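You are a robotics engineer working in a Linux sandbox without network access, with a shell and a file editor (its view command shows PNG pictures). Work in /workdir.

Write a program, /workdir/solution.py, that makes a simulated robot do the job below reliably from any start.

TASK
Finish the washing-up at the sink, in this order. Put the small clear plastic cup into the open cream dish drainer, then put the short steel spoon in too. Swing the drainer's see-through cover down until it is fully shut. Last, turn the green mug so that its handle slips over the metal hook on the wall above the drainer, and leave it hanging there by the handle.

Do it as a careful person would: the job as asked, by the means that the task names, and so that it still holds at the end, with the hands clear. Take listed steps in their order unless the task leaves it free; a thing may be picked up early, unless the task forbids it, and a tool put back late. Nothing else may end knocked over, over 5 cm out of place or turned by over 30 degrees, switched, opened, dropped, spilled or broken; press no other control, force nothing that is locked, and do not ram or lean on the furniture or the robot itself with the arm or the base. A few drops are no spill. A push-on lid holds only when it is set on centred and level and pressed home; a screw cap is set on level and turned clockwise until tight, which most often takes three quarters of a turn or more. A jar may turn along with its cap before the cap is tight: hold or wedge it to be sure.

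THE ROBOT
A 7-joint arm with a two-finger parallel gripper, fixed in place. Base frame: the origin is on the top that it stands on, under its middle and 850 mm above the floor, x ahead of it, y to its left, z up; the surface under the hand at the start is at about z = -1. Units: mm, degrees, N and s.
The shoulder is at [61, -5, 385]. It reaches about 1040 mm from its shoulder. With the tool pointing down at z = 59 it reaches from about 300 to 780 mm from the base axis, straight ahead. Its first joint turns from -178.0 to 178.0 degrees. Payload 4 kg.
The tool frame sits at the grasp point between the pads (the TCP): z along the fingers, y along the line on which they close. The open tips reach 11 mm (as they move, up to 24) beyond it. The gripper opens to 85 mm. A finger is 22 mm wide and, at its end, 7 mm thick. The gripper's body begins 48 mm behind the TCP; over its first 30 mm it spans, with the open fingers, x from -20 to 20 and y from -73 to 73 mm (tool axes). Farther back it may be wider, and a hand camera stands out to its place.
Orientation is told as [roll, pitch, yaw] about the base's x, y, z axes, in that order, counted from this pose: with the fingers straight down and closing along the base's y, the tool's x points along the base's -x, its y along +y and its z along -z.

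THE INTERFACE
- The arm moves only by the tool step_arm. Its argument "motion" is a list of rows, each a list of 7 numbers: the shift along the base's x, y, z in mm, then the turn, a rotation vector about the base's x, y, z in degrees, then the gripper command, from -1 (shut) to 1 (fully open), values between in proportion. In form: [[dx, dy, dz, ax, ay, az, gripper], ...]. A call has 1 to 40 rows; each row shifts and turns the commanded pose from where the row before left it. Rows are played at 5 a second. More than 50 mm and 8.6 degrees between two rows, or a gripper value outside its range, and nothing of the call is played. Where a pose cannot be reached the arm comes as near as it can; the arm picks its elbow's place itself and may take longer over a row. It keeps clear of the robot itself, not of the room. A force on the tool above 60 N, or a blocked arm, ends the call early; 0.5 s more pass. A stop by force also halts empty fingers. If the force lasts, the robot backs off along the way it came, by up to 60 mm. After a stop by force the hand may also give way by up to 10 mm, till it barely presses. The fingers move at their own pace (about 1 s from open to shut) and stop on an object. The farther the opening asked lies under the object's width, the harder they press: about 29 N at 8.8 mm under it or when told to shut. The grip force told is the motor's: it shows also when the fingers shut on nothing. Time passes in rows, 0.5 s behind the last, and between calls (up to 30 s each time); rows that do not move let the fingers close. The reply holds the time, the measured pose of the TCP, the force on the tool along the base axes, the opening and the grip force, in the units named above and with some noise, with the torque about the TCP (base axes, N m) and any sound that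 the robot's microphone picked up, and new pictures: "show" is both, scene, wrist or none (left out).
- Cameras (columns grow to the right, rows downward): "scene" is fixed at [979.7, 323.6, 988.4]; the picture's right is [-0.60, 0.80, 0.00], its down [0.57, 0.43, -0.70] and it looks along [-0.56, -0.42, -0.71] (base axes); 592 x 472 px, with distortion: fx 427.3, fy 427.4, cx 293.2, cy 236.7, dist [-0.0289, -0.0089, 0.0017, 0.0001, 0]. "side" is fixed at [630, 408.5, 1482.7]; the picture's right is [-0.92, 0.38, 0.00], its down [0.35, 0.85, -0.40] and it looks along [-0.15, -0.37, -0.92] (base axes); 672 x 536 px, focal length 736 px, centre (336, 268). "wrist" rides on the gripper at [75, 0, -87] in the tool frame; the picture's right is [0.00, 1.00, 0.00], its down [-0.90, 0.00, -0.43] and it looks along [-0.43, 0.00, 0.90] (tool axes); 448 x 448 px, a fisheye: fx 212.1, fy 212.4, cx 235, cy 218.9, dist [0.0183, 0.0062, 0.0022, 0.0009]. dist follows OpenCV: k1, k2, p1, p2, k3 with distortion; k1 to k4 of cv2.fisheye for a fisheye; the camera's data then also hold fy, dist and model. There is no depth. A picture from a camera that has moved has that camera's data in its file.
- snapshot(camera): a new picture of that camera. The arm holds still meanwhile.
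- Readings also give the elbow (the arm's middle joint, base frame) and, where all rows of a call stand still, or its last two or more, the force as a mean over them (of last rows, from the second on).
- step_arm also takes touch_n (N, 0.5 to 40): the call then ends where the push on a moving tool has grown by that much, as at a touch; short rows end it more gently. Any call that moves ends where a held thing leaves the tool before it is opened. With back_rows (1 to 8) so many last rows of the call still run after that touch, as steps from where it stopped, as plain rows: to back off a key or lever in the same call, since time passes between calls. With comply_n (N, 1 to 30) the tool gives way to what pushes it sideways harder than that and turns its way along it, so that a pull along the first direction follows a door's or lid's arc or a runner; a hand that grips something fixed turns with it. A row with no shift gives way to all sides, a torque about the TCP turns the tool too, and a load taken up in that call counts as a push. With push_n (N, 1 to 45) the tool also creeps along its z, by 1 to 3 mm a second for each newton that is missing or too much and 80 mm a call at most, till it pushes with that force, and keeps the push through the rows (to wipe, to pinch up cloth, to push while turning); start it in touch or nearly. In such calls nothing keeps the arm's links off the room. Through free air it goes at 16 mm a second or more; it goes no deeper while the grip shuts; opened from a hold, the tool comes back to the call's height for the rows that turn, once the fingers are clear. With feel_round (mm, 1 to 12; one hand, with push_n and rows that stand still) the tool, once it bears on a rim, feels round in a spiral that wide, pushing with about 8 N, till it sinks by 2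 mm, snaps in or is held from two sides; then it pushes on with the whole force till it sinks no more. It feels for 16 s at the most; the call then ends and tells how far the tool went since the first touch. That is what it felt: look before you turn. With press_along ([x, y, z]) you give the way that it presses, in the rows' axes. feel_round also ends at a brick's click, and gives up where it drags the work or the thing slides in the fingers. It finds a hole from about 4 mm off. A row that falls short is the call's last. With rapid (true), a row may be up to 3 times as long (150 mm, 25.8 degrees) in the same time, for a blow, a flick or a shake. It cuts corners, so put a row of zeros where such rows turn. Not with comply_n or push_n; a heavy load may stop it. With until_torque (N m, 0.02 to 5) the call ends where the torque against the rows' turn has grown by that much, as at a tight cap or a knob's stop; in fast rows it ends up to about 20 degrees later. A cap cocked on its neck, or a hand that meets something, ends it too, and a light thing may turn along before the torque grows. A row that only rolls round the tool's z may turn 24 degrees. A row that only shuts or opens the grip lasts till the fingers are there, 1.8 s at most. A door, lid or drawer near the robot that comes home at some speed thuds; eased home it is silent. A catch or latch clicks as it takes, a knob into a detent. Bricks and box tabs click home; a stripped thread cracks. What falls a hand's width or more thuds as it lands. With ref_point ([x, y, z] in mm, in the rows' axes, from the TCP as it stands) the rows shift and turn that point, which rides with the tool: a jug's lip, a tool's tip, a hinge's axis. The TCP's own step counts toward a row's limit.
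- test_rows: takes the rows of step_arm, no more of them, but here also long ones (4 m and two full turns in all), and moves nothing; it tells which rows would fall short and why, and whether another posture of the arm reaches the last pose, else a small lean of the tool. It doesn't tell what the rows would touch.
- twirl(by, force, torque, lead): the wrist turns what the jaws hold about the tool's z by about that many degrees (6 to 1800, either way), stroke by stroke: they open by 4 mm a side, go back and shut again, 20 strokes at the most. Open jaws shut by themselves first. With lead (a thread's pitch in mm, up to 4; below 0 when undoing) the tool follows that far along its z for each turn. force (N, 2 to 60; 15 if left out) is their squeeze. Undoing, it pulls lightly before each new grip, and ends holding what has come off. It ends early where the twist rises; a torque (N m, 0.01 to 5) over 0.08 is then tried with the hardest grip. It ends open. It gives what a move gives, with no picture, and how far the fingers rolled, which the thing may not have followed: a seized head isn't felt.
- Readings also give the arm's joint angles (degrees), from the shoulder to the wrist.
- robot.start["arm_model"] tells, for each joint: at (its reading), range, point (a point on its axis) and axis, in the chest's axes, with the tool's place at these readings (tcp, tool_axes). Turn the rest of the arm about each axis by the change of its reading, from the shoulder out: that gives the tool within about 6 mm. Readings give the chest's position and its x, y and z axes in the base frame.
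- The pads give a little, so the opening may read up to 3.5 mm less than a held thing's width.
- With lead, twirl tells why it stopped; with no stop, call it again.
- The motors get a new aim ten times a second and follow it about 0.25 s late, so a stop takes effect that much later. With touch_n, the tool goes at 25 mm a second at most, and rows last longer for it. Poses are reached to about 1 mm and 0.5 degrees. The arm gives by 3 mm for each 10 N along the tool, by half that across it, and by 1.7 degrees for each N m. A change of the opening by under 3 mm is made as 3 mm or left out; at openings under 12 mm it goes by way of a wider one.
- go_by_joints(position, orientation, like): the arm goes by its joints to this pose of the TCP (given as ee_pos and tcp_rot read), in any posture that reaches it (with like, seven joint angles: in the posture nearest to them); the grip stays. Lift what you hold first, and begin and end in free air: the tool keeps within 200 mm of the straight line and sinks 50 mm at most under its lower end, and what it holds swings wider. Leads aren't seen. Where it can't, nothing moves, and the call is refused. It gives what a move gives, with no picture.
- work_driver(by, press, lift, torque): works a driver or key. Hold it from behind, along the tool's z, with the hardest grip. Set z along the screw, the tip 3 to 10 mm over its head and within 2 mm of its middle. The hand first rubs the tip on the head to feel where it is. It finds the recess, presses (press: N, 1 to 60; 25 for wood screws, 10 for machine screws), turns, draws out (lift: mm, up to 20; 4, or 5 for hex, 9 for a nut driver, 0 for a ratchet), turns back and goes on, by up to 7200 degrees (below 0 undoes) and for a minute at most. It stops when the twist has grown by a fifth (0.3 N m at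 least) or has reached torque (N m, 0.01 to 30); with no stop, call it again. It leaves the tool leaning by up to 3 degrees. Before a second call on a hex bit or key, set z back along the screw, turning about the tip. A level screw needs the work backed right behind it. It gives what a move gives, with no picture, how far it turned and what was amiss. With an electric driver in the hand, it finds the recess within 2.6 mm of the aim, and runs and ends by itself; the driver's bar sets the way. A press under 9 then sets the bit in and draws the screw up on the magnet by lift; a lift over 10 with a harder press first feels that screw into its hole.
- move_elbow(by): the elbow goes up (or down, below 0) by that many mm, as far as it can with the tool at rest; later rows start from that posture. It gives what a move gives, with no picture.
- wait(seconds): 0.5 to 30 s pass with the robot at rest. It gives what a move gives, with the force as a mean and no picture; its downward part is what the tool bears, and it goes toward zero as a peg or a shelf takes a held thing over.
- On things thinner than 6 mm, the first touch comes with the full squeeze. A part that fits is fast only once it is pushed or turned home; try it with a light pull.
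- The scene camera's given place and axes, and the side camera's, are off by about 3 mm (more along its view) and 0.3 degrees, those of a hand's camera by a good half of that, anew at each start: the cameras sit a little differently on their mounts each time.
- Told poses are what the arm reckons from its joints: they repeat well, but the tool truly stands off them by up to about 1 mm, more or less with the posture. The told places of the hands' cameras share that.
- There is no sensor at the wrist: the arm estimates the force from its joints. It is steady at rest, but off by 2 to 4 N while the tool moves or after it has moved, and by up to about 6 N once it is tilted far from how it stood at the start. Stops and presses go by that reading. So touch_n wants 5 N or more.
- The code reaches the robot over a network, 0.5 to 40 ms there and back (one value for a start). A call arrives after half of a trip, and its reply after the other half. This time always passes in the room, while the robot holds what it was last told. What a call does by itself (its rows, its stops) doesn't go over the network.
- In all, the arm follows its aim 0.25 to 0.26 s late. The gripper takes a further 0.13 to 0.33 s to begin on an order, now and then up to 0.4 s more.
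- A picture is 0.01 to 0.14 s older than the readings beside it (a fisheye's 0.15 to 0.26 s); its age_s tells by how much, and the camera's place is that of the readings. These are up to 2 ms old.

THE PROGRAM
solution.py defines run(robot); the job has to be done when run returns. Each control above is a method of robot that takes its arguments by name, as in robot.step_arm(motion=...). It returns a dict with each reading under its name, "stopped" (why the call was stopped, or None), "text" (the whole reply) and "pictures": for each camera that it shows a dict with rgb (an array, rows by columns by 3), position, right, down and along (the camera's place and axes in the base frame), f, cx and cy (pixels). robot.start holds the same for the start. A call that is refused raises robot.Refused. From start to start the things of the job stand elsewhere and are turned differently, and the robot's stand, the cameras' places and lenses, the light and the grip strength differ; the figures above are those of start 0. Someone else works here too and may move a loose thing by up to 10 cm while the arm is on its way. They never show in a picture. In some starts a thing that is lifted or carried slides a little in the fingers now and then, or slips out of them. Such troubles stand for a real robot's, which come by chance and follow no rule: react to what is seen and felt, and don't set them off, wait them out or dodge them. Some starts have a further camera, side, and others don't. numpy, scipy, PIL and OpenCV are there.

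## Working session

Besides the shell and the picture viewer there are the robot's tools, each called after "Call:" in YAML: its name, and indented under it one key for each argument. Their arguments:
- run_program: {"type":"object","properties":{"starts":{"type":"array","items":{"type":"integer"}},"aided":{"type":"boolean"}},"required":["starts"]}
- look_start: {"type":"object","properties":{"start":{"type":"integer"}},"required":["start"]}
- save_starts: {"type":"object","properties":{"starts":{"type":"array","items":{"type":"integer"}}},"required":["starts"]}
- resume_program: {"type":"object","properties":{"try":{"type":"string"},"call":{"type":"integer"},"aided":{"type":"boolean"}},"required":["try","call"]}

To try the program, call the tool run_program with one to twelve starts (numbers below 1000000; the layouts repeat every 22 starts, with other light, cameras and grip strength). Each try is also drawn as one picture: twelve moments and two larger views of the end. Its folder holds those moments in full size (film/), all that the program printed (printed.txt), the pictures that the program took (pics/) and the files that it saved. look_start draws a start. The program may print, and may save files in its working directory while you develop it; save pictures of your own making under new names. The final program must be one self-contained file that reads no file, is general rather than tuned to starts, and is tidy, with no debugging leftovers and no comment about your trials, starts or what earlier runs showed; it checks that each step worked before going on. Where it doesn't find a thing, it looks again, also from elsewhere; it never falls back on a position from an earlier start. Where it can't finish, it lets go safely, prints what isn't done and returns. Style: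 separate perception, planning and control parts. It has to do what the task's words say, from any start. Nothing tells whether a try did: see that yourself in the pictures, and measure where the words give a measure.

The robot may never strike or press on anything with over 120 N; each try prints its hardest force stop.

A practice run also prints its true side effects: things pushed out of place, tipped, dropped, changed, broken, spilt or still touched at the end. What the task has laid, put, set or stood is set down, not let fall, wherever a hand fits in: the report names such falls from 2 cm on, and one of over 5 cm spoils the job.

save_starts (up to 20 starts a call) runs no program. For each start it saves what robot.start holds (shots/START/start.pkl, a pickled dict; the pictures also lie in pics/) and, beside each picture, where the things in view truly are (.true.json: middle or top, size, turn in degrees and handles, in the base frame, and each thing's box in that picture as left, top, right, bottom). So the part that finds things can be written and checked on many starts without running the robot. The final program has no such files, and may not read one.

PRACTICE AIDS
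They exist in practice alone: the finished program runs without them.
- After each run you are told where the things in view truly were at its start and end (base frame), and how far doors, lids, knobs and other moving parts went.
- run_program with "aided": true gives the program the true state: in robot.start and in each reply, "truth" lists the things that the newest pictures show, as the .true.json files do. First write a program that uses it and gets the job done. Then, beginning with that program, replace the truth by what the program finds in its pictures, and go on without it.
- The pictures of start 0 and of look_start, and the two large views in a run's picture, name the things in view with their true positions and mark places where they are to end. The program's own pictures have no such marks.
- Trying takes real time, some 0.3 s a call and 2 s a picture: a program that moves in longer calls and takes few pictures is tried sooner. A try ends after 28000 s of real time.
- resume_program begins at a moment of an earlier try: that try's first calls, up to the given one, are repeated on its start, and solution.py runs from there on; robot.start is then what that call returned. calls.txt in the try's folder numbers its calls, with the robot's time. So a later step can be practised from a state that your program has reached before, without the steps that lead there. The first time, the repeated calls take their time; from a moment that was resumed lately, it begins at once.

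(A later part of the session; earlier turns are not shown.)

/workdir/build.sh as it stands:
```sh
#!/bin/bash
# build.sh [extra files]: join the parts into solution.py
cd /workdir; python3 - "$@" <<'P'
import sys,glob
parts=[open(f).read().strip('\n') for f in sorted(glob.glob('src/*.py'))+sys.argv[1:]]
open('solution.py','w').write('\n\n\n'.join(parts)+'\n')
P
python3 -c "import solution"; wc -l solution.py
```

```bash
cd /workdir && grep -l "slipped" runs/*/printed.txt | while read f; do d=$(dirname $f); echo "$d: $(grep -h 'slipped\|INJECT' $f | tr '\n' '|' | cut -c1-200)"; done; ls runs/024_start8; grep -n -B12 -A3 "mug slipped" runs/024_start8/debug.txt | cut -c1-260; grep -n -B12 -A3 "mug slipped" runs/019_start43/debug.txt | cut -c1-260
```

```text
runs/017_start15: Mishap: the spoon slipped out of the fingers|
runs/017_start8: Mishap: the mug slipped out of the fingers|Mishap: the mug slipped out of the fingers|
runs/017_start9: Mishap: the cup slipped out of the fingers|
runs/018_start30: INJECT cup at [112.5 250.5 229.5]|Mishap: the cup slipped out of the fingers|INJECT spoon at [-17.2 237.1 176.7]|Mishap: the spoon slipped out of the fingers|
runs/018_start31: INJECT cup at [-68.2 137.6 229. ]|Mishap: the cup slipped out of the fingers|INJECT spoon at [  0.4 249.6 176.7]|Mishap: the spoon slipped out of the fingers|
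runs/018_start32: INJECT cup at [-71.9 109.9 228.9]|Mishap: the cup slipped out of the fingers|INJECT spoon at [ 92.5 320.6 176. ]|Mishap: the spoon slipped out of the fingers|
runs/018_start33: INJECT cup at [-70.  139.7 229.9]|Mishap: the cup slipped out of the fingers|INJECT spoon at [-69.1 177.9 175.5]|Mishap: the spoon slipped out of the fingers|
runs/018_start34: INJECT cup at [-75.4  82.4 228.9]|Mishap: the cup slipped out of the fingers|INJECT spoon at [  6.1 253.6 176.1]|Mishap: the spoon slipped out of the fingers|
runs/018_start36: INJECT cup at [ 80.7 260.6 228.4]|INJECT spoon at [-39.5 221.3 176.2]|Mishap: the spoon slipped out of the fingers|
runs/018_start37: INJECT cup at [-64.9 163.7 229.1]|Mishap: the cup slipped out of the fingers|INJECT spoon at [ 92.5 313.8 176.9]|Mishap: the spoon slipped out of the fingers|
runs/019_start42: Mishap: the spoon slipped out of the fingers|
runs/019_start43: Mishap: the mug slipped out of the fingers|
runs/019_start47: Mishap: the spoon slipped out of the fingers|Mishap: the mug slipped out of the fingers|
runs/020_start47: Mishap: the cup slipped out of the fingers|
runs/023_start52: Mishap: the cup slipped out of the fingers|
runs/023_start63: Mishap: the cup slipped out of the fingers|
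runs/024_start0: INJECT at [276.3  25.9 171.3] tilt 24|Mishap: the mug slipped out of the fingers|
runs/024_start1: INJECT at [290.4  75.  154.5] tilt 23|Mishap: the mug slipped out of the fingers|
runs/024_start11: INJECT at [283.1  95.1 172.5] tilt 19|Mishap: the mug slipped out of the fingers|
runs/024_start15: INJECT at [281.2  31.  172.5] tilt 9|Mishap: the mug slipped out of the fingers|
runs/024_start16: INJECT at [281.   25.1 171.9] tilt 17|Mishap: the mug slipped out of the fingers|
runs/024_start21: INJECT at [285.2  60.6 173.1] tilt 16|Mishap: the mug slipped out of the fingers|
runs/024_start3: INJECT at [281.6  51.2 135.7] tilt 22|Mishap: the mug slipped out of the fingers|
runs/024_start4: INJECT at [286.7 128.1 154.3] tilt 18|Mishap: the mug slipped out of the fingers|
runs/024_start7: INJECT at [301.9 132.  154.5] tilt 12|Mishap: the mug slipped out of the fingers|
runs/024_start8: Mishap: the mug slipped out of the fingers|
calls.pkl
calls.txt
debug.txt
film
film.png
log.pkl
pics
printed.txt
solution.py
21-     mug_hangs False (0.0s)
22-# 32 t70 pic 4 hang_mug.measure_hook.look_at_hook.look_from w34.9
23-     refine_hook [633.4  71.5  -0.4] 45.3 0.47 (0.2s)
24-     find_hook [630.   74.3  -0.4] 45.0 0.45 (0.2s)
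25-     refine_hook [631.4  73.    3.7] 45.3 0.44 (0.4s)
26-# 37 t84 pic 5 hang_mug.take.locate.look_round.look_from w34.9
27-     find_thing mug upright 0.91 [264.   65.1   3. ] yaw -65 (1.8s)
28-     choose_with_sequel n5 score 554 pen 6 q [  36   66  -20   45 -150  -70   92] grip [ 8.2 36.1 71.9] [ 0.2 -0.  -1. ]  (3.4s)
29-# 42 t96 pic 6 hang_mug.take w34.9
30-     track_thing upright 0.83 [265.6  67.7   3. ] yaw -66 (0.1s)
31-# 44 t99 step hang_mug.take D [302.1  74.3  74.7] F [-1.6, 1.9, 0.3] w 34.9 free
32-# 46 t102 step hang_mug.lift D [289.7  74.7 155. ] F [0.7, 2.5, -0.6] w 0.0 ['heard: thud', 'stopped in row 6: the held thing left the tool; the commanded pose is now the me']
33:Mishap: the mug slipped out of the fingers
34-# 53 t116 pic 7 hang_mug.look_at_hook.look_from w20.0
35-     mug_hangs False (0.0s)
36-# 57 t124 pic 8 hang_mug.measure_hook.look_at_hook.look_from w20.0
46-# 78 t175 pic 10 hang_mug.measure_hook.look_at_hook.look_from w34.8
47-     refine_hook [669.6 107.7   2. ] 44.4 0.54 (0.2s)
48-     find_hook [667.9 109.1   1.7] 44.8 0.53 (0.2s)
49-     refine_hook [666.9 110.1   1.7] 44.4 0.54 (0.5s)
50-# 83 t191 pic 11 hang_mug.take.locate.look_round.look_from w34.8
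51-     find_thing mug upright 0.83 [281.7  49.9   3. ] yaw -102 (0.3s)
52-     choose_with_sequel n3 score 525 pen 0 q [ 41  76  24  20 -23  86  14] grip [-35.7  -9.6  72. ] [ 0.  0. -1.]  (5.8s)
53-# 90 t212 pic 12 hang_mug.take w34.8
54-     track_thing upright 0.74 [283.9  50.9   3. ] yaw -105 (0.1s)
55-# 92 t216 step hang_mug.take D [283.3  88.   74.5] F [1.1, -0.2, 1.6] w 34.8 free
56-     choose n8 score 268 pen 5 q [ 86  58 134 106 -91  87  72] grip [-35.7  -9.6  72. ] [ 0.  0. -1.] (22, 35) (0.4s)
57-# 95 t221 go_b hang_mug.present_mug D [285.8 123.1 174.5] F [0.4, 1.4, -4.6] w 0.0 ['heard: thud', 'stopped: the held thing left the tool; the commanded pose is now the measured on']
58:Mishap: the mug slipped out of the fingers
59-# 102 t235 pic 13 hang_mug.look_at_hook.look_from w20.0
60-     mug_hangs False (0.0s)
61-# 106 t245 pic 14 hang_mug.measure_hook.look_at_hook.look_from w20.0
```

```bash
cd /workdir && cat src/2b_things.py; sed -n '/^def cover_pose/,$p' src/0_common.py src/1_shapes.py | head -5; wc -l src/*
```

```text
@dataclass
class Kind:
    """How a loose thing looks and lies. A rest is its pose in a level frame, with the headings worth trying."""

    outline: object
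    rests: dict
    core: np.ndarray
    green: bool
    sure: float


@dataclass
class Thing:
    """A loose thing as it was found: its place is a level frame on the surface under it."""

    name: str
    rest: str
    place: np.ndarray
    score: float

    @property
    def lie(self):
        return KINDS[self.name].rests[self.rest][0]

    @property
    def pose(self):
        return self.place @ self.lie


def on_its_side(foot, top, height, roll=0.0):
    """A vessel lying with its mouth towards x."""
    taper = np.degrees(np.arctan2(top - foot, height))
    return shift(-height / 2, 0, 0) @ turn(Y, 90 - taper) @ shift(-foot, 0, 0) @ turn(Z, roll)


def on_its_head(height):
    return turn(X, 180, height / 2 * Z)


KINDS = {
    "cup": Kind(cup_outline, {"upright": (np.eye(4), [0]), "inverted": (on_its_head(CUP_HEIGHT), [0]),
                              "lying": (on_its_side(CUP_FOOT_R, CUP_TOP_R + 1, CUP_HEIGHT), range(0, 360, 12))},
                np.vstack([ring(18, 30, 4)[0], ring(31, 68, 8)[0]]), False, 0.27),
    "spoon": Kind(SPOON_OUTLINE, {"upright": (np.eye(4), range(0, 360, 8))},
                  np.array([(x, 0, 8) for x in (-40, 0, 40)]), False, 0.31),
    "mug": Kind(mug_outline, {"upright": (np.eye(4), range(0, 360, 8)), "inverted": (on_its_head(MUG_HEIGHT), range(0, 360, 8)),
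                              "lying left": (on_its_side(MUG_BODY_R, MUG_R + 2, MUG_HEIGHT, 58), range(0, 360, 8)),
                              "lying right": (on_its_side(MUG_BODY_R, MUG_R + 2, MUG_HEIGHT, -58), range(0, 360, 8))},
                ring(31, 68, 12)[0], True, 0.5),
}

HAND_CAMERA_RANGE = 240.0


def in_tub(spots):
    """Whether spots in the drainer's frame lie within the rim."""
    half, back, front, _ = TUB_RIM
    return (np.abs(spots[..., 0]) < half) & (spots[..., 1] > back) & (spots[..., 1] < front)


def off_wall(spots):
    """How far spots in the drainer's frame lie outside the tub's wall at their height; below 0 they are inside."""
    half, back, front, _ = TUB_RIM
    inset = np.interp(spots[..., 2], (0, TUB_RIM_Z), (32, 16))
    return np.maximum.reduce([np.abs(spots[..., 0]) - half, back - spots[..., 1], spots[..., 1] - front]) + inset


def open_spots(drainer, view, step):
    """Level frames on the counter, the tub's floor and its ribs on which the camera has a good view."""
    frames = lattice(np.arange(-330, 420, step), np.arange(-150, 410, step))
    x, y = frames[:, :2, 3].T
    inside = (np.abs(x) < 150) & (y > -105) & (y < 175)
    frames[:, 2, 3] = np.where(inside, np.where(x < RIBS_X[0] - 12, TUB_FLOOR_Z, RIBS_Z), COUNTER_Z)
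    eye, tops = apply(invert(drainer), view.eye), frames[:, :3, 3] + 15 * Z
    at_rim = tops + (eye - tops) * (TUB_RIM_Z - tops[:, 2:]) / (eye[2] - tops[:, 2:])
    beside = (np.abs(x) > 185) | (y > 205)
    near = np.hypot(x - eye[0], y - eye[1]) < (HAND_CAMERA_RANGE if view.fisheye else np.inf)
    return drainer @ frames[near & np.where(in_tub(at_rim), inside, beside)]


def has_room(drainer, poses, kind, others):
    """Whether a thing at each of these poses would be clear of the tub's wall and of the other vessels."""
    points = kind.core @ poses[:, :3, :3].transpose(0, 2, 1) + poses[:, None, :3, 3]
    sides = off_wall(apply(invert(drainer), points))
    free = (sides > 0).all(1) | (sides < 0).all(1)
    for other in others:
        free &= np.linalg.norm((points - apply(other.pose, 40 * Z))[..., :2], axis=-1).min(1) > 22
        free &= np.linalg.norm((points.mean(1) - apply(other.pose, 40 * Z))[:, :2], axis=-1) > 38
    return free


def handle_contrast(view, poses):
    """How much greener the picture is along the mug's handle than to both sides of it."""
    line = stroke([(45, 0, 66.5)] + MUG_HANDLE[1:-1], 5)[0]
    on, left, right = (view.read(view.green, poses, line + side * Y) for side in (0, -11, 11))
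    return (on - np.maximum(left, right)).clip(0).mean(1)


def cup_tint(view, poses):
    """How much pinker the picture is within the cup's outline than round it, as the cup tints the cream tub."""
    middle = CUP_HEIGHT / 2 * Z
    wall = np.vstack([ring(CUP_TOP_R, CUP_HEIGHT, 20)[0], ring(31, 41, 12)[0], ring(CUP_FOOT_R, 0, 12)[0]]) - middle
    within, round_it = (view.read(view.pink, poses, middle + scale * wall) for scale in (0.8, 1.25))
    seen = within[..., 1] * round_it[..., 1]
    return (seen * np.clip(within[..., 0] - round_it[..., 0], -1.3, 1.3)).sum(1) / np.maximum(seen.sum(1), 0.7 * len(wall))


def likeness(views, name, rest, blurred=False):
    """A score for places of a thing in this rest, from its outline and its colour."""
    kind = KINDS[name]
    edges, lie = backing(views, kind.outline, blurred), kind.rests[rest][0]

    def colour(view, places):
        poses = places @ lie
        green = view.read(view.green, poses, kind.core).mean(1)
        if kind.green:
            return 0.15 * green + 0.25 * handle_contrast(view, poses)
        on_tub_floor = np.abs(places[:, 2, 3] - TUB_FLOOR_Z) < 6
        return 0.5 * (on_tub_floor * cup_tint(view, poses) if name == "cup" else 0) - 0.4 * green
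    return lambda places: edges(places @ lie) + np.mean([colour(view, places) for view in views], 0)


def fit_thing(views, thing, caution=0.0, swivel=3.0):
    """The thing at the nearby place that fits the views best."""
    spread = (3, 3, 0, 0, 0, swivel * (len(KINDS[thing.name].rests[thing.rest][1]) > 1))
    place, score = climb(likeness(views, thing.name, thing.rest), thing.place, spread, caution=caution)
    return replace(thing, place=place, score=score)


def candidates(view, drainer, name, rest, others=()):
    """The few places in this view that look most like the thing in this rest."""
    kind = KINDS[name]
    lie, yaws = kind.rests[rest]
    spots = open_spots(drainer, view, 5)
    clear, green = (view.read(field, spots @ lie, kind.core).mean(1) for field in (view.clear, view.green))
    places = (spots[(clear > 0.7) & ((green > 0.3) == kind.green), None] @ lattice(0, 0, yaws=yaws)).reshape(-1, 4, 4)
    parts = np.array_split(places, 1 + len(places) // 30000)
    parts = [part for part in (part[has_room(drainer, part @ lie, kind, others)] for part in parts) if len(part)]
    if not parts:
        return []
    places, scores = np.concatenate(parts), np.concatenate([likeness([view], name, rest, True)(part) for part in parts])
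    return [Thing(name, rest, place, 0.0) for place in peaks(places, scores - rib_handicap(places), 6, 20)]


def rib_handicap(places):
    """The ribs' many edges flatter any outline that is laid on them."""
    return 0.1 * (places[..., 2, 3] > (TUB_FLOOR_Z + RIBS_Z) / 2)


def trust(views, thing):
    """A fitted thing's score, less what chance may have lent it."""
    patchiness = np.mean([view.patchiness(thing.pose, KINDS[thing.name].outline) for view in views])
    return thing.score - 0.55 * patchiness - rib_handicap(thing.place) - 0.07 * (thing.rest != "upright")


def find_thing(views, drainer, name, rests, lenience=1.0, others=()):
    """The best match for a thing in one of these rests, away from the others; None if that is not good enough."""
    finds = [fit_thing(views, thing) for view in views for rest in rests
             for thing in candidates(view, drainer, name, rest, others)]
    thing, score = best_fit((thing, trust(views, thing)) for thing in finds)
    return replace(thing, score=score) if score > lenience * KINDS[name].sure else None


def track_thing(view, thing, reach):
    """The thing if it still is within reach of its place and turned much as it was, else None."""
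    steps = np.arange(-reach, reach + 1, 3)
    places = thing.place @ lattice(steps, steps)
    starts = peaks(places, likeness([view], thing.name, thing.rest, True)(places), 3, 6)
    found = max((fit_thing([view], replace(thing, place=place), 0.003, 1.2) for place in starts), key=lambda fit: fit.score)
    return found if found.score > KINDS[thing.name].sure else None


def hidden_handle(grip):
    """The share of the mug's handle that the hand's camera cannot see at this grip."""
    return behind_mug(stroke(MUG_HANDLE, 6)[0], apply(grip, CAMERA_IN_TOOL[None, :3, 3])).mean()


def find_mug_grip(view, tool, grip):
    """The tool's pose in the frame of the mug that it holds. What the picture cannot tell stays as in the planned grip."""
    swivel, fits = 4 * (hidden_handle(grip) < 0.5), []
    for pivot in (0, -14, 14):
        pose = tool @ turn(Y, pivot) @ invert(grip)
        for blurred, spread in ((True, (3, 3, 3, 3, 3, swivel)), (False, (2, 2, 2, 3, 3, swivel))):
            pose, score = climb(likeness([view], "mug", "upright", blurred), pose, spread, pose @ shift(70 * Z), 0.004, 10, 112)
        fits.append((pose, score - 0.003 * distance(pose @ grip, tool)[1]))
    pose, score = best_fit(fits)
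    return invert(pose) @ tool if score > 0.35 else grip


def mug_hangs(view, hook):
    """Whether the mug's green fills the room just under the hook."""
    steps = (-15, 0, 15)
    return view.read(view.green, hook[None], lattice(steps, 40, np.add(steps, 441))[:, :3, 3]).mean() > 0.4


class Room:
    """What is known of the drainer, its cover, the hook and the loose things."""

    def __init__(self):
        self.drainer = self.hook = self.cover_angle = None
        self.sightings = []
        self.things = {}
        self.doubts = []

    def take_overview(self, views):
        """Learns what it can from one view of each camera; the hand's camera tells the drainer's place best."""
        fits = [(view, *find_drainer(view)) for view in sorted(views, key=lambda view: not view.fisheye)]
        seen = [(view, drainer) for view, drainer, score in fits if score > 0.45]
        if seen and self.drainer is None:
            self.drainer = seen[0][1]
            self.sightings = [self.drainer]
        seen = [(view, drainer, self.drainer @ invert(drainer)) for view, drainer in seen if not view.fisheye]
        angle, score = best_fit(find_open_cover(view, drainer) for view, drainer, _ in seen)
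        self.cover_angle = angle if score > 0.62 else None
        for view, drainer, mend in seen:
            hook, score = find_hook(view, drainer)
            if score > 0.3 and self.hook is None:
                self.hook = mend @ hook
        for name in [name for name in ("mug", "cup") if name not in self.things]:
            finds = [(find_thing([view], drainer, name, ["upright"], 0.6, self.vessels(name)), mend)
                     for view, drainer, mend in seen]
            finds = [replace(thing, place=mend @ thing.place) for thing, mend in finds if thing]
            if finds:
                self.things[name] = max(finds, key=lambda thing: thing.score)

    def vessels(self, but):
        return [thing for name, thing in self.things.items() if name not in (but, "spoon")]

    def find(self, views, name, lenience=1.0):
        """Looks for a thing in close views, apart from the vessels about and from finds that came to nothing."""
        mug = name != "mug" and find_thing(views[-1:], self.drainer, "mug", ["upright"])
        if mug:
            self.things["mug"] = mug
        return find_thing(views, self.drainer, name, KINDS[name].rests, lenience, self.vessels(name) + self.doubts)

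    def watch_drainer(self, view):
        """The drainer's frame as this view shows it. Each view of all of it goes into the mean that is kept."""
        pose, score = climb(backing([view], DRAINER_OUTLINE), self.drainer, (3, 3, 0, 0, 0, 0.8))
        if score < 0.48:
            pose, score = find_drainer(view)
        if score < 0.48:
            return self.drainer
        self.sightings = [pose] + [earlier for earlier in self.sightings[:3] if distance(earlier, pose)[0] < 18]
        mean = np.mean(self.sightings, 0)
        self.drainer = frame(mean[:3, 3], Z, mean[:3, 0])
        return pose

    def spot(self, thing):
        """Where a thing is in the drainer's frame."""
        return apply(invert(self.drainer), thing.place[:3, 3])
def cover_pose(angle):
    """The motion, in the drainer's frame, that opens the shut cover by this angle."""
    return turn(X, angle, HINGE)


  114 src/0_common.py
   31 src/1_shapes.py
  329 src/2_perception.py
  252 src/2b_things.py
  329 src/3_planning.py
  205 src/3b_plans.py
   99 src/4_control.py
  360 src/5_task.py
 1719 total
```

```bash
cd /workdir && for r in 017_start8 019_start47; do echo == $r; grep -n -B8 -A10 "mug slipped" runs/$r/debug.txt | cut -c1-260; tail -8 runs/$r/printed.txt | cut -c1-300; done; tail -8 runs/024_start8/printed.txt | cut -c1-400; tail -8 runs/019_start43/printed.txt | cut -c1-400; grep -h -B1 "slipped" runs/0{17,19,20,23}*/debug.txt | grep '^#' | cut -c1-220
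```

```text
== 017_start8
# 149 t289 step hang_mug.thread D [ 81.9 -97.2 577. ] F [-0.8, 3.5, -3.5] w 3.2 free
# 150 t291 step hang_mug.thread D [ 81.1 -97.3 539.7] F [0.5, 4.2, -3.3] w 3.2 free
# 151 t292 step hang_mug.thread D [ 81.7 -94.8 540.4] F [0.8, 5.5, -1.0] w 3.2 touched
# 153 t298 step hang_mug D [ 52.9 -85.8 482.7] F [0.9, 8.6, 1.8] w 3.2 free
# 159 t313 pic 22 hang_mug.look_at_hook.look_from w28.0
     mug_hangs True (0.0s)
Done: cup and spoon are in the drainer, its cover is shut and the mug hangs on the hook.
end t 313.3 drainer [460.  152.6   0. ] 45.5
== 019_start47
59-     refine_hook [ 550.5 -393.8    2.1] 0.4 0.47 (0.5s)
60-# 100 t220 pic 13 hang_mug.take.locate.look_round.look_from w34.7
61-     find_thing mug upright 0.89 [283.4  36.5   3. ] yaw -86 (0.2s)
62-     choose_with_sequel n3 score 545 pen 0 q [ -6  72  28  31 -27  81  39] grip [-35.7  -9.6  72. ] [ 0.  0. -1.]  (4.4s)
63-# 105 t235 pic 14 hang_mug.take w34.7
64-     track_thing upright 0.69 [282.6  38.3   3. ] yaw -89 (0.1s)
65-# 107 t239 step hang_mug.take D [272.3  73.8  75.1] F [-1.1, 1.0, -0.5] w 34.7 free
66-# 109 t243 step hang_mug.lift D [272.4  73.5 134.5] F [1.1, 1.5, -2.3] w 0.0 ['stopped in row 6: the held thing left the tool; the commanded pose is now the me']
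67:Mishap: the mug slipped out of the fingers
68-# 116 t257 pic 15 hang_mug.look_at_hook.look_from w20.1
69-     mug_hangs False (0.0s)
70-# 120 t264 pic 16 hang_mug.measure_hook.look_at_hook.look_from w20.1
71-     refine_hook [ 549.6 -394.9    1.6] 0.4 0.49 (0.3s)
72-     find_hook [ 549.5 -393.1    1.6] 0.0 0.49 (0.2s)
73-     refine_hook [ 550.  -393.6    2.1] 0.4 0.50 (0.5s)
74-# 125 t280 pic 17 hang_mug.take.locate.look_round.look_from w20.1
75-     find_thing mug upright 0.54 [319.5  38.2   3. ] yaw -85 (0.4s)
76-     choose_with_sequel n3 score 515 pen 9 q [ -16   79  -25   15 -156  -87 -106] grip [-18.5 -32.   72. ] [ 0.  0. -1.]  (3.0s)
77-# 132 t300 pic 18 hang_mug.take w34.1
Mishap: the spoon slipped out of the fingers
Mishap: the mug slipped out of the fingers
Done: cup and spoon are in the drainer, its cover is shut and the mug hangs on the hook.
end t 354.1 drainer [ 479.5 -218.1    0. ] 0.0
Mishap: the mug slipped out of the fingers
Mishap: the mug was not found
Mishap: the mug was not found
Stopped, as the mug was not found. Not done: hanging up the mug.
end t 340.6 drainer [457.8 149.3   0. ] 44.7
Mishap: the mug slipped out of the fingers
Mishap: the mug was not found
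Mishap: the mug was not found
Stopped, as the mug was not found. Not done: hanging up the mug.
end t 461.4 drainer [493.4 182.8   0. ] 44.9
# 37 t88 step put_in:spoon.lift D [ 91.3 319.5 119.2] F [-1.8, -1.3, -0.6] w 0.0 ['stopped in row 6: the held thing left the tool; the commanded pose is now the me']
# 95 t221 go_b hang_mug.present_mug D [285.8 123.1 174.5] F [0.4, 1.4, -4.6] w 0.0 ['heard: thud', 'stopped: the held thing left the tool; the commanded pose is now the measured on']
# 38 t88 step put_in:spoon.lift D [ 94.3 322.6 133. ] F [1.6, 2.0, -1.7] w 0.0 ['stopped in row 7: the held thing left the tool; the commanded pose is now the me']
# 109 t243 step hang_mug.lift D [272.4  73.5 134.5] F [1.1, 1.5, -2.3] w 0.0 ['stopped in row 6: the held thing left the tool; the commanded pose is now the me']
# 19 t43 step put_in:cup D [-60.1  70.7 229.3] F [1.3, 2.0, -0.7] w 0.0 ['stopped in row 17: the held thing left the tool; the commanded pose is now the m']
# 15 t50 step put_in:cup D [-67.8  62.6 228.5] F [1.0, 2.4, 0.8] w 0.0 ['heard: thud', 'stopped in row 17: the held thing left the tool; the commanded pose is now the m']
# 18 t49 step put_in:cup D [-68.8  63.2 228.8] F [0.3, -0.1, -0.2] w 0.0 ['stopped in row 19: the held thing left the tool; the commanded pose is now the m']grep: runs/017_start8/debug.txt: No such file or directory
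grep: runs/017*/debug.txt: No such file or directory
```

View /workdir/start0/pics/000_side.png

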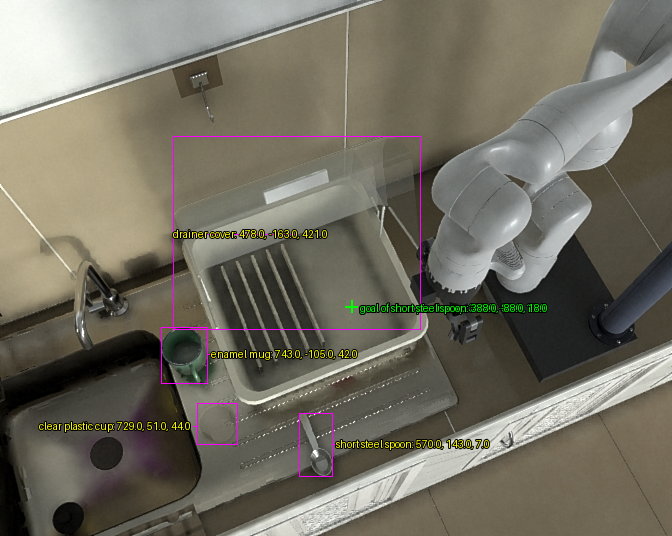

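```bash
cd /workdir && cat src/2_perception.py; ./build.sh dev/debug.py
```

```text
# ======================================================================================
# Perception
# ======================================================================================

class View:
    """A picture with its camera, and the fields of edges and colours that things are told by."""

    def __init__(self, picture, balls=()):
        self.eye = np.array(picture["position"], float)
        self.axes = np.array([picture[name] for name in ("right", "down", "along")], float)
        self.focal = np.float32([picture["f"], picture.get("fy", picture["f"])])
        self.middle = np.float32([picture["cx"], picture["cy"]])
        self.dist = np.float32(picture["dist"] if picture.get("dist") is not None else np.zeros(5))
        self.fisheye = picture.get("model") == "fisheye"
        self.drainer = None                     # the drainer's frame as this picture shows it, once that is known
        rgb = picture["rgb"].astype(np.float32)
        self.clear = self.clear_pixels(rgb.shape[:2], balls)
        self.colour = cv2.GaussianBlur(rgb, (0, 0), 0.8)
        self.light = np.log(self.colour.mean(2) + 8)
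        self.green = np.clip((self.green_excess(self.colour + 8) - 0.14) / 0.12, 0, 1) * self.clear
        self.pink = np.dstack([self.green_excess(cv2.GaussianBlur(rgb, (0, 0), 1.8) + 2) / -0.018, self.clear])
        sharp = self.edge_field()
        self.edges = [cv2.GaussianBlur(np.dstack([sharp, self.clear]), (0, 0), blur) for blur in (0.8, 2.2)]

    def clear_pixels(self, size, balls):
        """1 where the picture shows the room, 0 on the robot and outside the lens's circle."""
        clear = np.ones(size, np.float32)
        if self.fisheye:
            rows, columns = np.indices(size)
            clear *= np.hypot(columns - size[1] / 2, rows - size[0] / 2) < 0.52 * size[0]
        for *centre, radius in balls:
            ray = centre - self.eye
            length = np.linalg.norm(ray)
            if length > 1.2 * radius and ray @ self.axes[2] > 0.2 * length:
                circle = heading(np.arange(0, 360, 22.5)) * radius / np.sqrt(1 - (radius / length) ** 2)
                corners = self.pixels(apply(frame(centre, ray, self.axes[0]), circle))
                cv2.fillConvexPoly(clear, np.round(corners).astype(np.int32), 0)
        return clear

    def green_excess(self, colour):
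        """How much greener than the picture as a whole each pixel is, whatever the warmth of the light on it."""
        excess = np.log(colour) @ np.float32([-0.75, 1, -0.25])
        return excess - np.median(excess[::4, ::4][self.clear[::4, ::4] > 0])

    def edge_field(self):
        """Direction of the edge at each pixel as a doubled angle; near unit length where it stands out of the grain."""
        root = np.sqrt(self.colour + 4)
        red, green, blue = cv2.split(root)
        channels = cv2.merge([(red + green + blue) / 3, 0.5 * (red - green), 0.35 * (green - blue)])
        dx, dy = cv2.Scharr(channels, -1, 1, 0), cv2.Scharr(channels, -1, 0, 1)
        xx, yy, xy = (cv2.GaussianBlur((a * b).sum(2), (0, 0), 0.8) for a, b in ((dx, dx), (dy, dy), (dx, dy)))
        grain = np.percentile((xx + yy)[::3, ::3][self.clear[::3, ::3] > 0], 25)
        shading = sum((cv2.GaussianBlur(slope, (0, 0), 3) ** 2).sum(2) for slope in (dx, dy))
        return np.dstack([yy - xx, -2 * xy]) * (self.clear / (xx + yy + 2 * shading + 0.8 * grain))[..., None]

    def pixels(self, points):
        """Column and row of each point."""
        return np.stack(self.lens(*np.moveaxis((points - self.eye) @ self.axes.T, -1, 0)), -1)

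    def lens(self, x, y, z):
        """Column and row of points given in the camera's own axes."""
        k = self.dist
        if self.fisheye:
            spread = np.sqrt(x * x + y * y + 1e-9)
            angle = np.arctan2(spread, z)
            square = angle * angle
            scale = angle * (1 + square * (k[0] + square * (k[1] + square * (k[2] + square * k[3])))) / spread
            a, b = x * scale, y * scale
        else:
            depth = np.maximum(z, 1)
            a, b = np.clip(x / depth, -1.2, 1.2), np.clip(y / depth, -1.2, 1.2)
            square = a * a + b * b
            scale = 1 + square * (k[0] + square * (k[1] + square * k[4])) + 2 * (k[2] * b + k[3] * a)
            a, b = a * scale + k[3] * square, b * scale + k[2] * square
        return self.focal[0] * a + self.middle[0], self.focal[1] * b + self.middle[1]

    def relative(self, poses):
        """Turns and shifts from the poses' frames into the camera's, and the camera's place in those frames."""
        offsets = poses[:, :3, 3] - self.eye
        eyes = -np.einsum("mij,mi->mj", poses[:, :3, :3], offsets)
        return np.float32(self.axes @ poses[:, :3, :3]), np.float32(offsets @ self.axes.T)[..., None], np.float32(eyes)

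    def read(self, field, poses, points):
        """The field's values (poses, points) where a thing's points appear; 0 outside the picture."""
        turns, shifts, _ = self.relative(poses)
        return cv2.remap(field, *self.lens(*np.moveaxis(turns @ np.float32(points).T + shifts, 1, 0)), cv2.INTER_LINEAR)

    def probe(self, poses, outline, blurred=False):
        """For an outline's points at each pose: their weights, their weighted directions and the edge field there."""
        turns, shifts, eyes = self.relative(poses)
        points, tangents, weights = outline(eyes)
        points = turns @ np.swapaxes(points, -1, -2) + shifts
        ahead = points + turns @ np.swapaxes(tangents, -1, -2)
        (column, row), (next_column, next_row) = (self.lens(*np.moveaxis(p, 1, 0)) for p in (points, ahead))
        dx, dy = next_column - column, next_row - row
        share = weights / (dx * dx + dy * dy + 1e-6)
        field = cv2.remap(self.edges[blurred], column, row, cv2.INTER_LINEAR)
        return weights, share * (dx * dx - dy * dy), share * 2 * dx * dy, field

    def support(self, poses, outline, blurred=False):
        """How well the picture's edges run along an outline at each of the poses, from -1 to 1."""
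        weights, cosines, sines, field = self.probe(poses, outline, blurred)
        total = weights.sum(-1)
        agreement = (cosines * field[..., 0] + sines * field[..., 1]).sum(-1)
        mean = (weights[..., None] * field).sum(-2)
        streaks = (cosines.sum(-1) * mean[:, 0] + sines.sum(-1) * mean[:, 1]) / total
        return (agreement - 0.5 * streaks) / np.maximum(mean[:, 2], 0.7 * total)

    def patchiness(self, pose, outline):
        """How much the support differs between the stretches of an outline: chance matches rest on a few of them."""
        weights, cosines, sines, field = self.probe(pose[None], outline)
        stretch = np.arange(weights.size) * 12 // weights.size
        parts = cosines * field[..., 0] + sines * field[..., 1], weights * field[..., 2], weights
        agreement, clear, total = (np.bincount(stretch, part.ravel()) for part in parts)
        return np.sqrt(np.cov(agreement / np.maximum(clear, total / 2 + 1e-6), aweights=total, bias=True))


# An outline is a function of the camera's places (m, 3) in the thing's frame that gives
# points (m, k, 3), their tangents (m, k, 3) and their weights (m, k); m may be left out.

def ring(radius, height, count, weight=1.0):
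    angles = np.arange(count) * 360 / count
    return radius * heading(angles) + height * Z, heading(angles + 90), np.full(count, weight)


def stroke(corners, step, weight=1.0):
    """Evenly spread points along a line through these corners."""
    corners = np.array(corners, float)
    run = np.r_[0, np.cumsum(np.linalg.norm(np.diff(corners, axis=0), axis=1))]
    marks = np.linspace(0, run[-1], max(1, round(run[-1] / step)) + 1)
    ends = np.stack([np.interp(marks, run, axis) for axis in corners.T], -1)
    return (ends[1:] + ends[:-1]) / 2, unit(np.diff(ends, axis=0)), np.full(len(ends) - 1, weight)


def rectangle(middle, first, second):
    return [middle + a * first / 2 + b * second / 2 for a, b in ((1, 1), (-1, 1), (-1, -1), (1, -1), (1, 1))]


def rim_line(inset):
    half, back, front, radius = TUB_RIM
    centres = [(half - radius, front - radius), (radius - half, front - radius),
               (radius - half, back + radius), (half - radius, back + radius)]
    line = [(*centre, TUB_RIM_Z) + (radius - inset) * heading(90 * quarter + angle)
            for quarter, centre in enumerate(centres) for angle in range(0, 91, 15)]
    return line + line[:1]


def flanks(eyes, foot, top, height, weight, count=6):
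    """The two lines along which a cone is seen edge-on."""
    aside = np.hypot(eyes[:, 0], eyes[:, 1]) + 1e-6
    graze = (foot + (top - foot) * eyes[:, 2] / height) / aside
    sides = heading(bearing(eyes.T)[:, None] + np.outer(np.degrees(np.arccos(np.clip(graze, -1, 1))), np.float32([1, -1])))
    runs = np.repeat((top - foot) * sides + np.float32(height * Z), count, 1)
    parts = np.tile(np.linspace(0.2, 0.8, count, dtype=np.float32), 2)[:, None]
    slant = np.minimum(1.5 * aside / np.hypot(aside, eyes[:, 2] - height / 2), 1)
    weights = np.repeat((weight * slant * (np.abs(graze) < 0.95))[:, None], 2 * count, 1)
    return np.repeat(foot * sides, count, 1) + parts * runs, runs / height, weights


def tube(eyes, line, radius):
    """The two edges of a round rod along a line."""
    middle, along, weights = line
    across = np.cross(along, unit(eyes[:, None] - middle))
    slant = np.linalg.norm(across, axis=-1) + 1e-6
    return [(middle + side * across / slant[..., None], along, weights * slant ** 2) for side in (-radius, radius)]


def joined(eyes, *lines):
    points, tangents, weights = zip(*lines)
    return [np.concatenate([np.broadcast_to(np.float32(part), (len(eyes),) + part.shape[-rank:]) for part in parts], 1)
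            for parts, rank in ((points, 2), (tangents, 2), (weights, 1))]


def fixed(*lines):
    """The outline of lines that look the same from everywhere."""
    arrays = [np.float32(np.concatenate(parts)) for parts in zip(*lines)]
    return lambda eyes: arrays


def foreshortened(eyes, line):
    """A ring that counts for less the more it is seen edge-on, as its halves then fall together."""
    points, tangents, weights = line
    facing = np.abs(unit(eyes - points.mean(0))[:, 2:])
    return points, tangents, weights * np.clip(0.35 + facing, 0, 1)


def cup_outline(eyes):
    rings = ring(CUP_TOP_R, CUP_HEIGHT - 1, 36), ring(CUP_FOOT_R, 1, 20, 0.8)
    return joined(eyes, *(foreshortened(eyes, line) for line in rings),
                  flanks(eyes, CUP_FOOT_R, CUP_TOP_R - 1.2, CUP_HEIGHT, 1.0))


def behind_mug(points, eyes):
    """Whether the mug's body hides these points."""
    rays = eyes[:, None] - points
    level = (rays[..., :2] ** 2).sum(-1) + 1e-6
    middle = -(points[..., :2] * rays[..., :2]).sum(-1) / level
    half = np.sqrt(np.maximum(middle ** 2 - ((points[..., :2] ** 2).sum(-1) - MUG_BODY_R ** 2) / level, 0))
    ends = np.sort([(z - points[..., 2]) / (rays[..., 2] + 1e-6) for z in (0, MUG_HEIGHT)], axis=0)
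    return np.maximum(np.maximum(middle - half, ends[0]), 0.01) < np.minimum(middle + half, ends[1])


def mug_outline(eyes):
    floor, floor_along, floor_weights = ring(MUG_BODY_R - 2, 5, 24, 0.5)
    rays = eyes[:, None] - floor
    mouth = floor + rays * ((MUG_HEIGHT - 5) / np.maximum(rays[..., 2:], 1))
    foot, foot_along, foot_weights = ring(MUG_BODY_R, 2, 24, 0.5)
    handle, along, weights = stroke(MUG_HANDLE, 6)
    return joined(eyes, ring(MUG_R, MUG_HEIGHT, 40), flanks(eyes, MUG_BODY_R, MUG_BODY_R, MUG_HEIGHT, 0.5),
                  (floor, floor_along, floor_weights * (np.hypot(mouth[..., 0], mouth[..., 1]) < MUG_R - 4)),
                  (foot, foot_along, foot_weights * ~behind_mug(1.04 * foot, eyes)),
                  *tube(eyes, (handle, along, weights * ~behind_mug(handle, eyes)), 3.5))


def hook_outline(eyes):
    return joined(eyes, *tube(eyes, stroke(HOOK_WIRE, 5), 1.2), stroke(rectangle((0, 2, 561.5), 71 * X, 74.5 * Z), 7),
                  stroke(rectangle((0, 7, 558), 27 * X, 27 * Z), 6))


SPOON_OUTLINE = fixed(stroke([(15, 6, 9), (-63, 7.5, 3), (-63, -7.5, 3), (15, -6, 9)], 5),
                      stroke((41.5, 0, 11) + heading(np.linspace(-160, 160, 25)) * (27.5, 20, 0), 5))
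RIM_OUTLINE = fixed(stroke(rim_line(TUB_RIM_WIDTH / 2), 36))
DRAINER_OUTLINE = fixed(stroke(rim_line(0), 18), stroke(rim_line(TUB_RIM_WIDTH), 18),
                        *(stroke([(x, y, RIBS_Z) for y in RIBS_Y], 24, 1.5) for x in RIBS_X))
COVER_OUTLINE = fixed(stroke(rectangle(TAB, TAB_SIZE[0] * X, TAB_SIZE[1] * Y), 6),
                      *(stroke([(x, 0, 140), (x, 0, 240)], 12) for x in (-183, 183)))
TAB_EDGE = fixed(*(stroke([TAB + (x, y, 2.5) for x in (-44, 44)], 8) for y in (10, 14)))
BESIDE_TAB_EDGE = fixed(*(stroke([TAB + (x, y, 2.5) for x in ends], 8) for *ends, y in ((-44, 44, 3), (-100, -56, 12), (56, 100, 12))))


def nudges(steps):
    """Poses from rows of shifts and rotation vectors."""
    poses = np.tile(np.eye(4), (len(steps), 1, 1))
    poses[:, :3, 3] = steps[:, :3]
    poses[:, :3, :3] = Rotation.from_rotvec(steps[:, 3:], degrees=True).as_matrix()
    return poses


def lattice(xs, ys, zs=(0,), yaws=(0,)):
    """Level poses for all combinations of these values."""
    return nudges(np.stack([a.ravel() for a in np.meshgrid(xs, ys, zs, 0.0, 0.0, yaws)], 1))


def backing(views, outline, blurred=False):
    """A score for poses: the outline's mean support in these views."""
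    def score(poses):
        batches = np.array_split(poses, 1 + len(poses) // 4000)
        return np.mean([np.concatenate([view.support(batch, outline, blurred) for batch in batches]) for view in views], 0)
    return score


def peaks(poses, scores, count, apart):
    """The best poses that differ from one another in place or heading."""
    scores, found = scores.copy(), []
    while len(found) < count and np.isfinite(scores).any():
        found.append(poses[scores.argmax()])
        near = np.linalg.norm(poses[:, :3, 3] - found[-1][:3, 3], axis=1) < apart
        scores[near & (poses[:, :3, 0] @ found[-1][:3, 0] > 0.8)] = -np.inf
    return found


def climb(score, pose, spread, pivot=None, caution=0.0, rounds=7, count=56):
    """The best-scoring pose near this one, and its score.

    spread tells how far it may well be off along and about the pivot's axes; caution prices going that far.
    """
    random = np.random.default_rng(0)
    pivot = pose if pivot is None else pivot
    rest = invert(pivot) @ pose
    mean, scatter = np.zeros(6), np.eye(6)
    for _ in range(rounds):
        steps = (mean + random.normal(size=(count, 6)) @ np.linalg.cholesky(scatter).T) * np.greater(spread, 0)
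        worth = score(pivot @ nudges(steps * spread) @ rest) - caution * (steps ** 2).sum(1)
        best = steps[np.argsort(-worth)[:count // 7]]
        mean, scatter = best.mean(0), 0.75 * np.cov(best.T) + 0.25 * scatter + 1e-6 * np.eye(6)
    found = pivot @ nudges(mean[None] * spread) @ rest
    return found[0], float(score(found)[0])


def best_fit(fits):
    return max(fits, key=lambda fit: fit[1], default=(None, -1.0))


def search(views, outline, poses, spread, count=4):
    """The outline's best fit at or near any of these poses, and its score."""
    starts = peaks(poses, backing(views, outline, True)(poses), count, 25)
    return best_fit(climb(backing(views, outline), start, spread) for start in starts)


def find_drainer(view):
    """The drainer's frame, anywhere within the arm's reach, and its score."""
    middles = lattice(np.arange(-300, 900, 14), np.arange(-800, 800, 14), yaws=range(0, 90, 5))
    middles = middles[np.abs(np.linalg.norm(middles[:, :2, 3], axis=1) - 550) < 300]
    hinge = shift(0, -(TUB_RIM[1] + TUB_RIM[2]) / 2, 0)
    starts = peaks(middles, backing([view], RIM_OUTLINE, True)(middles @ hinge), 4, 40)
    rough = [climb(backing([view], DRAINER_OUTLINE, True), start @ turn(Z, quarter) @ hinge, (8, 8, 0, 0, 0, 2.5), rounds=5)
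             for start in starts for quarter in (0, 90, 180, 270)]
    return search([view], DRAINER_OUTLINE, np.array([pose for pose, _ in rough]), (4, 4, 0, 0, 0, 1), 6)


def find_open_cover(view, drainer):
    """The angle at which the cover's tab shows as a bright plate, and its score."""
    angles = np.arange(20, 126, 0.5)
    poses = np.array([drainer @ cover_pose(angle) for angle in angles])
    patches = [((-40, 0, 40), (-5, 5)), ((-66, -62), (-5, 0, 5)), ((62, 66), (-5, 0, 5)),
               ((-40, 0, 40), (-24, -20)), ((-40, 0, 40), (20, 24))]
    plate, *around = (view.read(view.light, poses, TAB + lattice(*patch)[:, :3, 3]).mean(1) for patch in patches)
    scores = view.support(poses, COVER_OUTLINE) + np.clip(plate - np.max(around, 0), -0.3, 0.3)
    return angles[scores.argmax()], scores.max()


def find_low_cover(view, drainer):
    """The angle of a shut or nearly shut cover whose tab is seen from above, and its score."""
    angles = np.arange(-1, 20, 0.2)
    poses = np.array([drainer @ cover_pose(angle) for angle in angles])
    scores = view.support(poses, TAB_EDGE) - view.support(poses, BESIDE_TAB_EDGE)
    return angles[scores.argmax()], scores.max()


def find_hook(view, drainer):
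    """The hook's frame, anywhere on the wall above the drainer, and its score."""
    wall = drainer @ shift(0, -WALL_BEHIND_HINGE, 0)
    return search([view], hook_outline, wall @ lattice(np.arange(-260, 260, 4), 0, np.arange(-120, 120, 4)), (3, 0, 3, 0, 0, 0))


def refine_hook(views, hook):
    """The hook's frame from close views on it, and its score."""
    steps = np.arange(-30, 31, 3)
    return search(views, hook_outline, hook @ lattice(steps, steps, steps), (2, 2, 2, 0, 0, 0))
1797 solution.py
```

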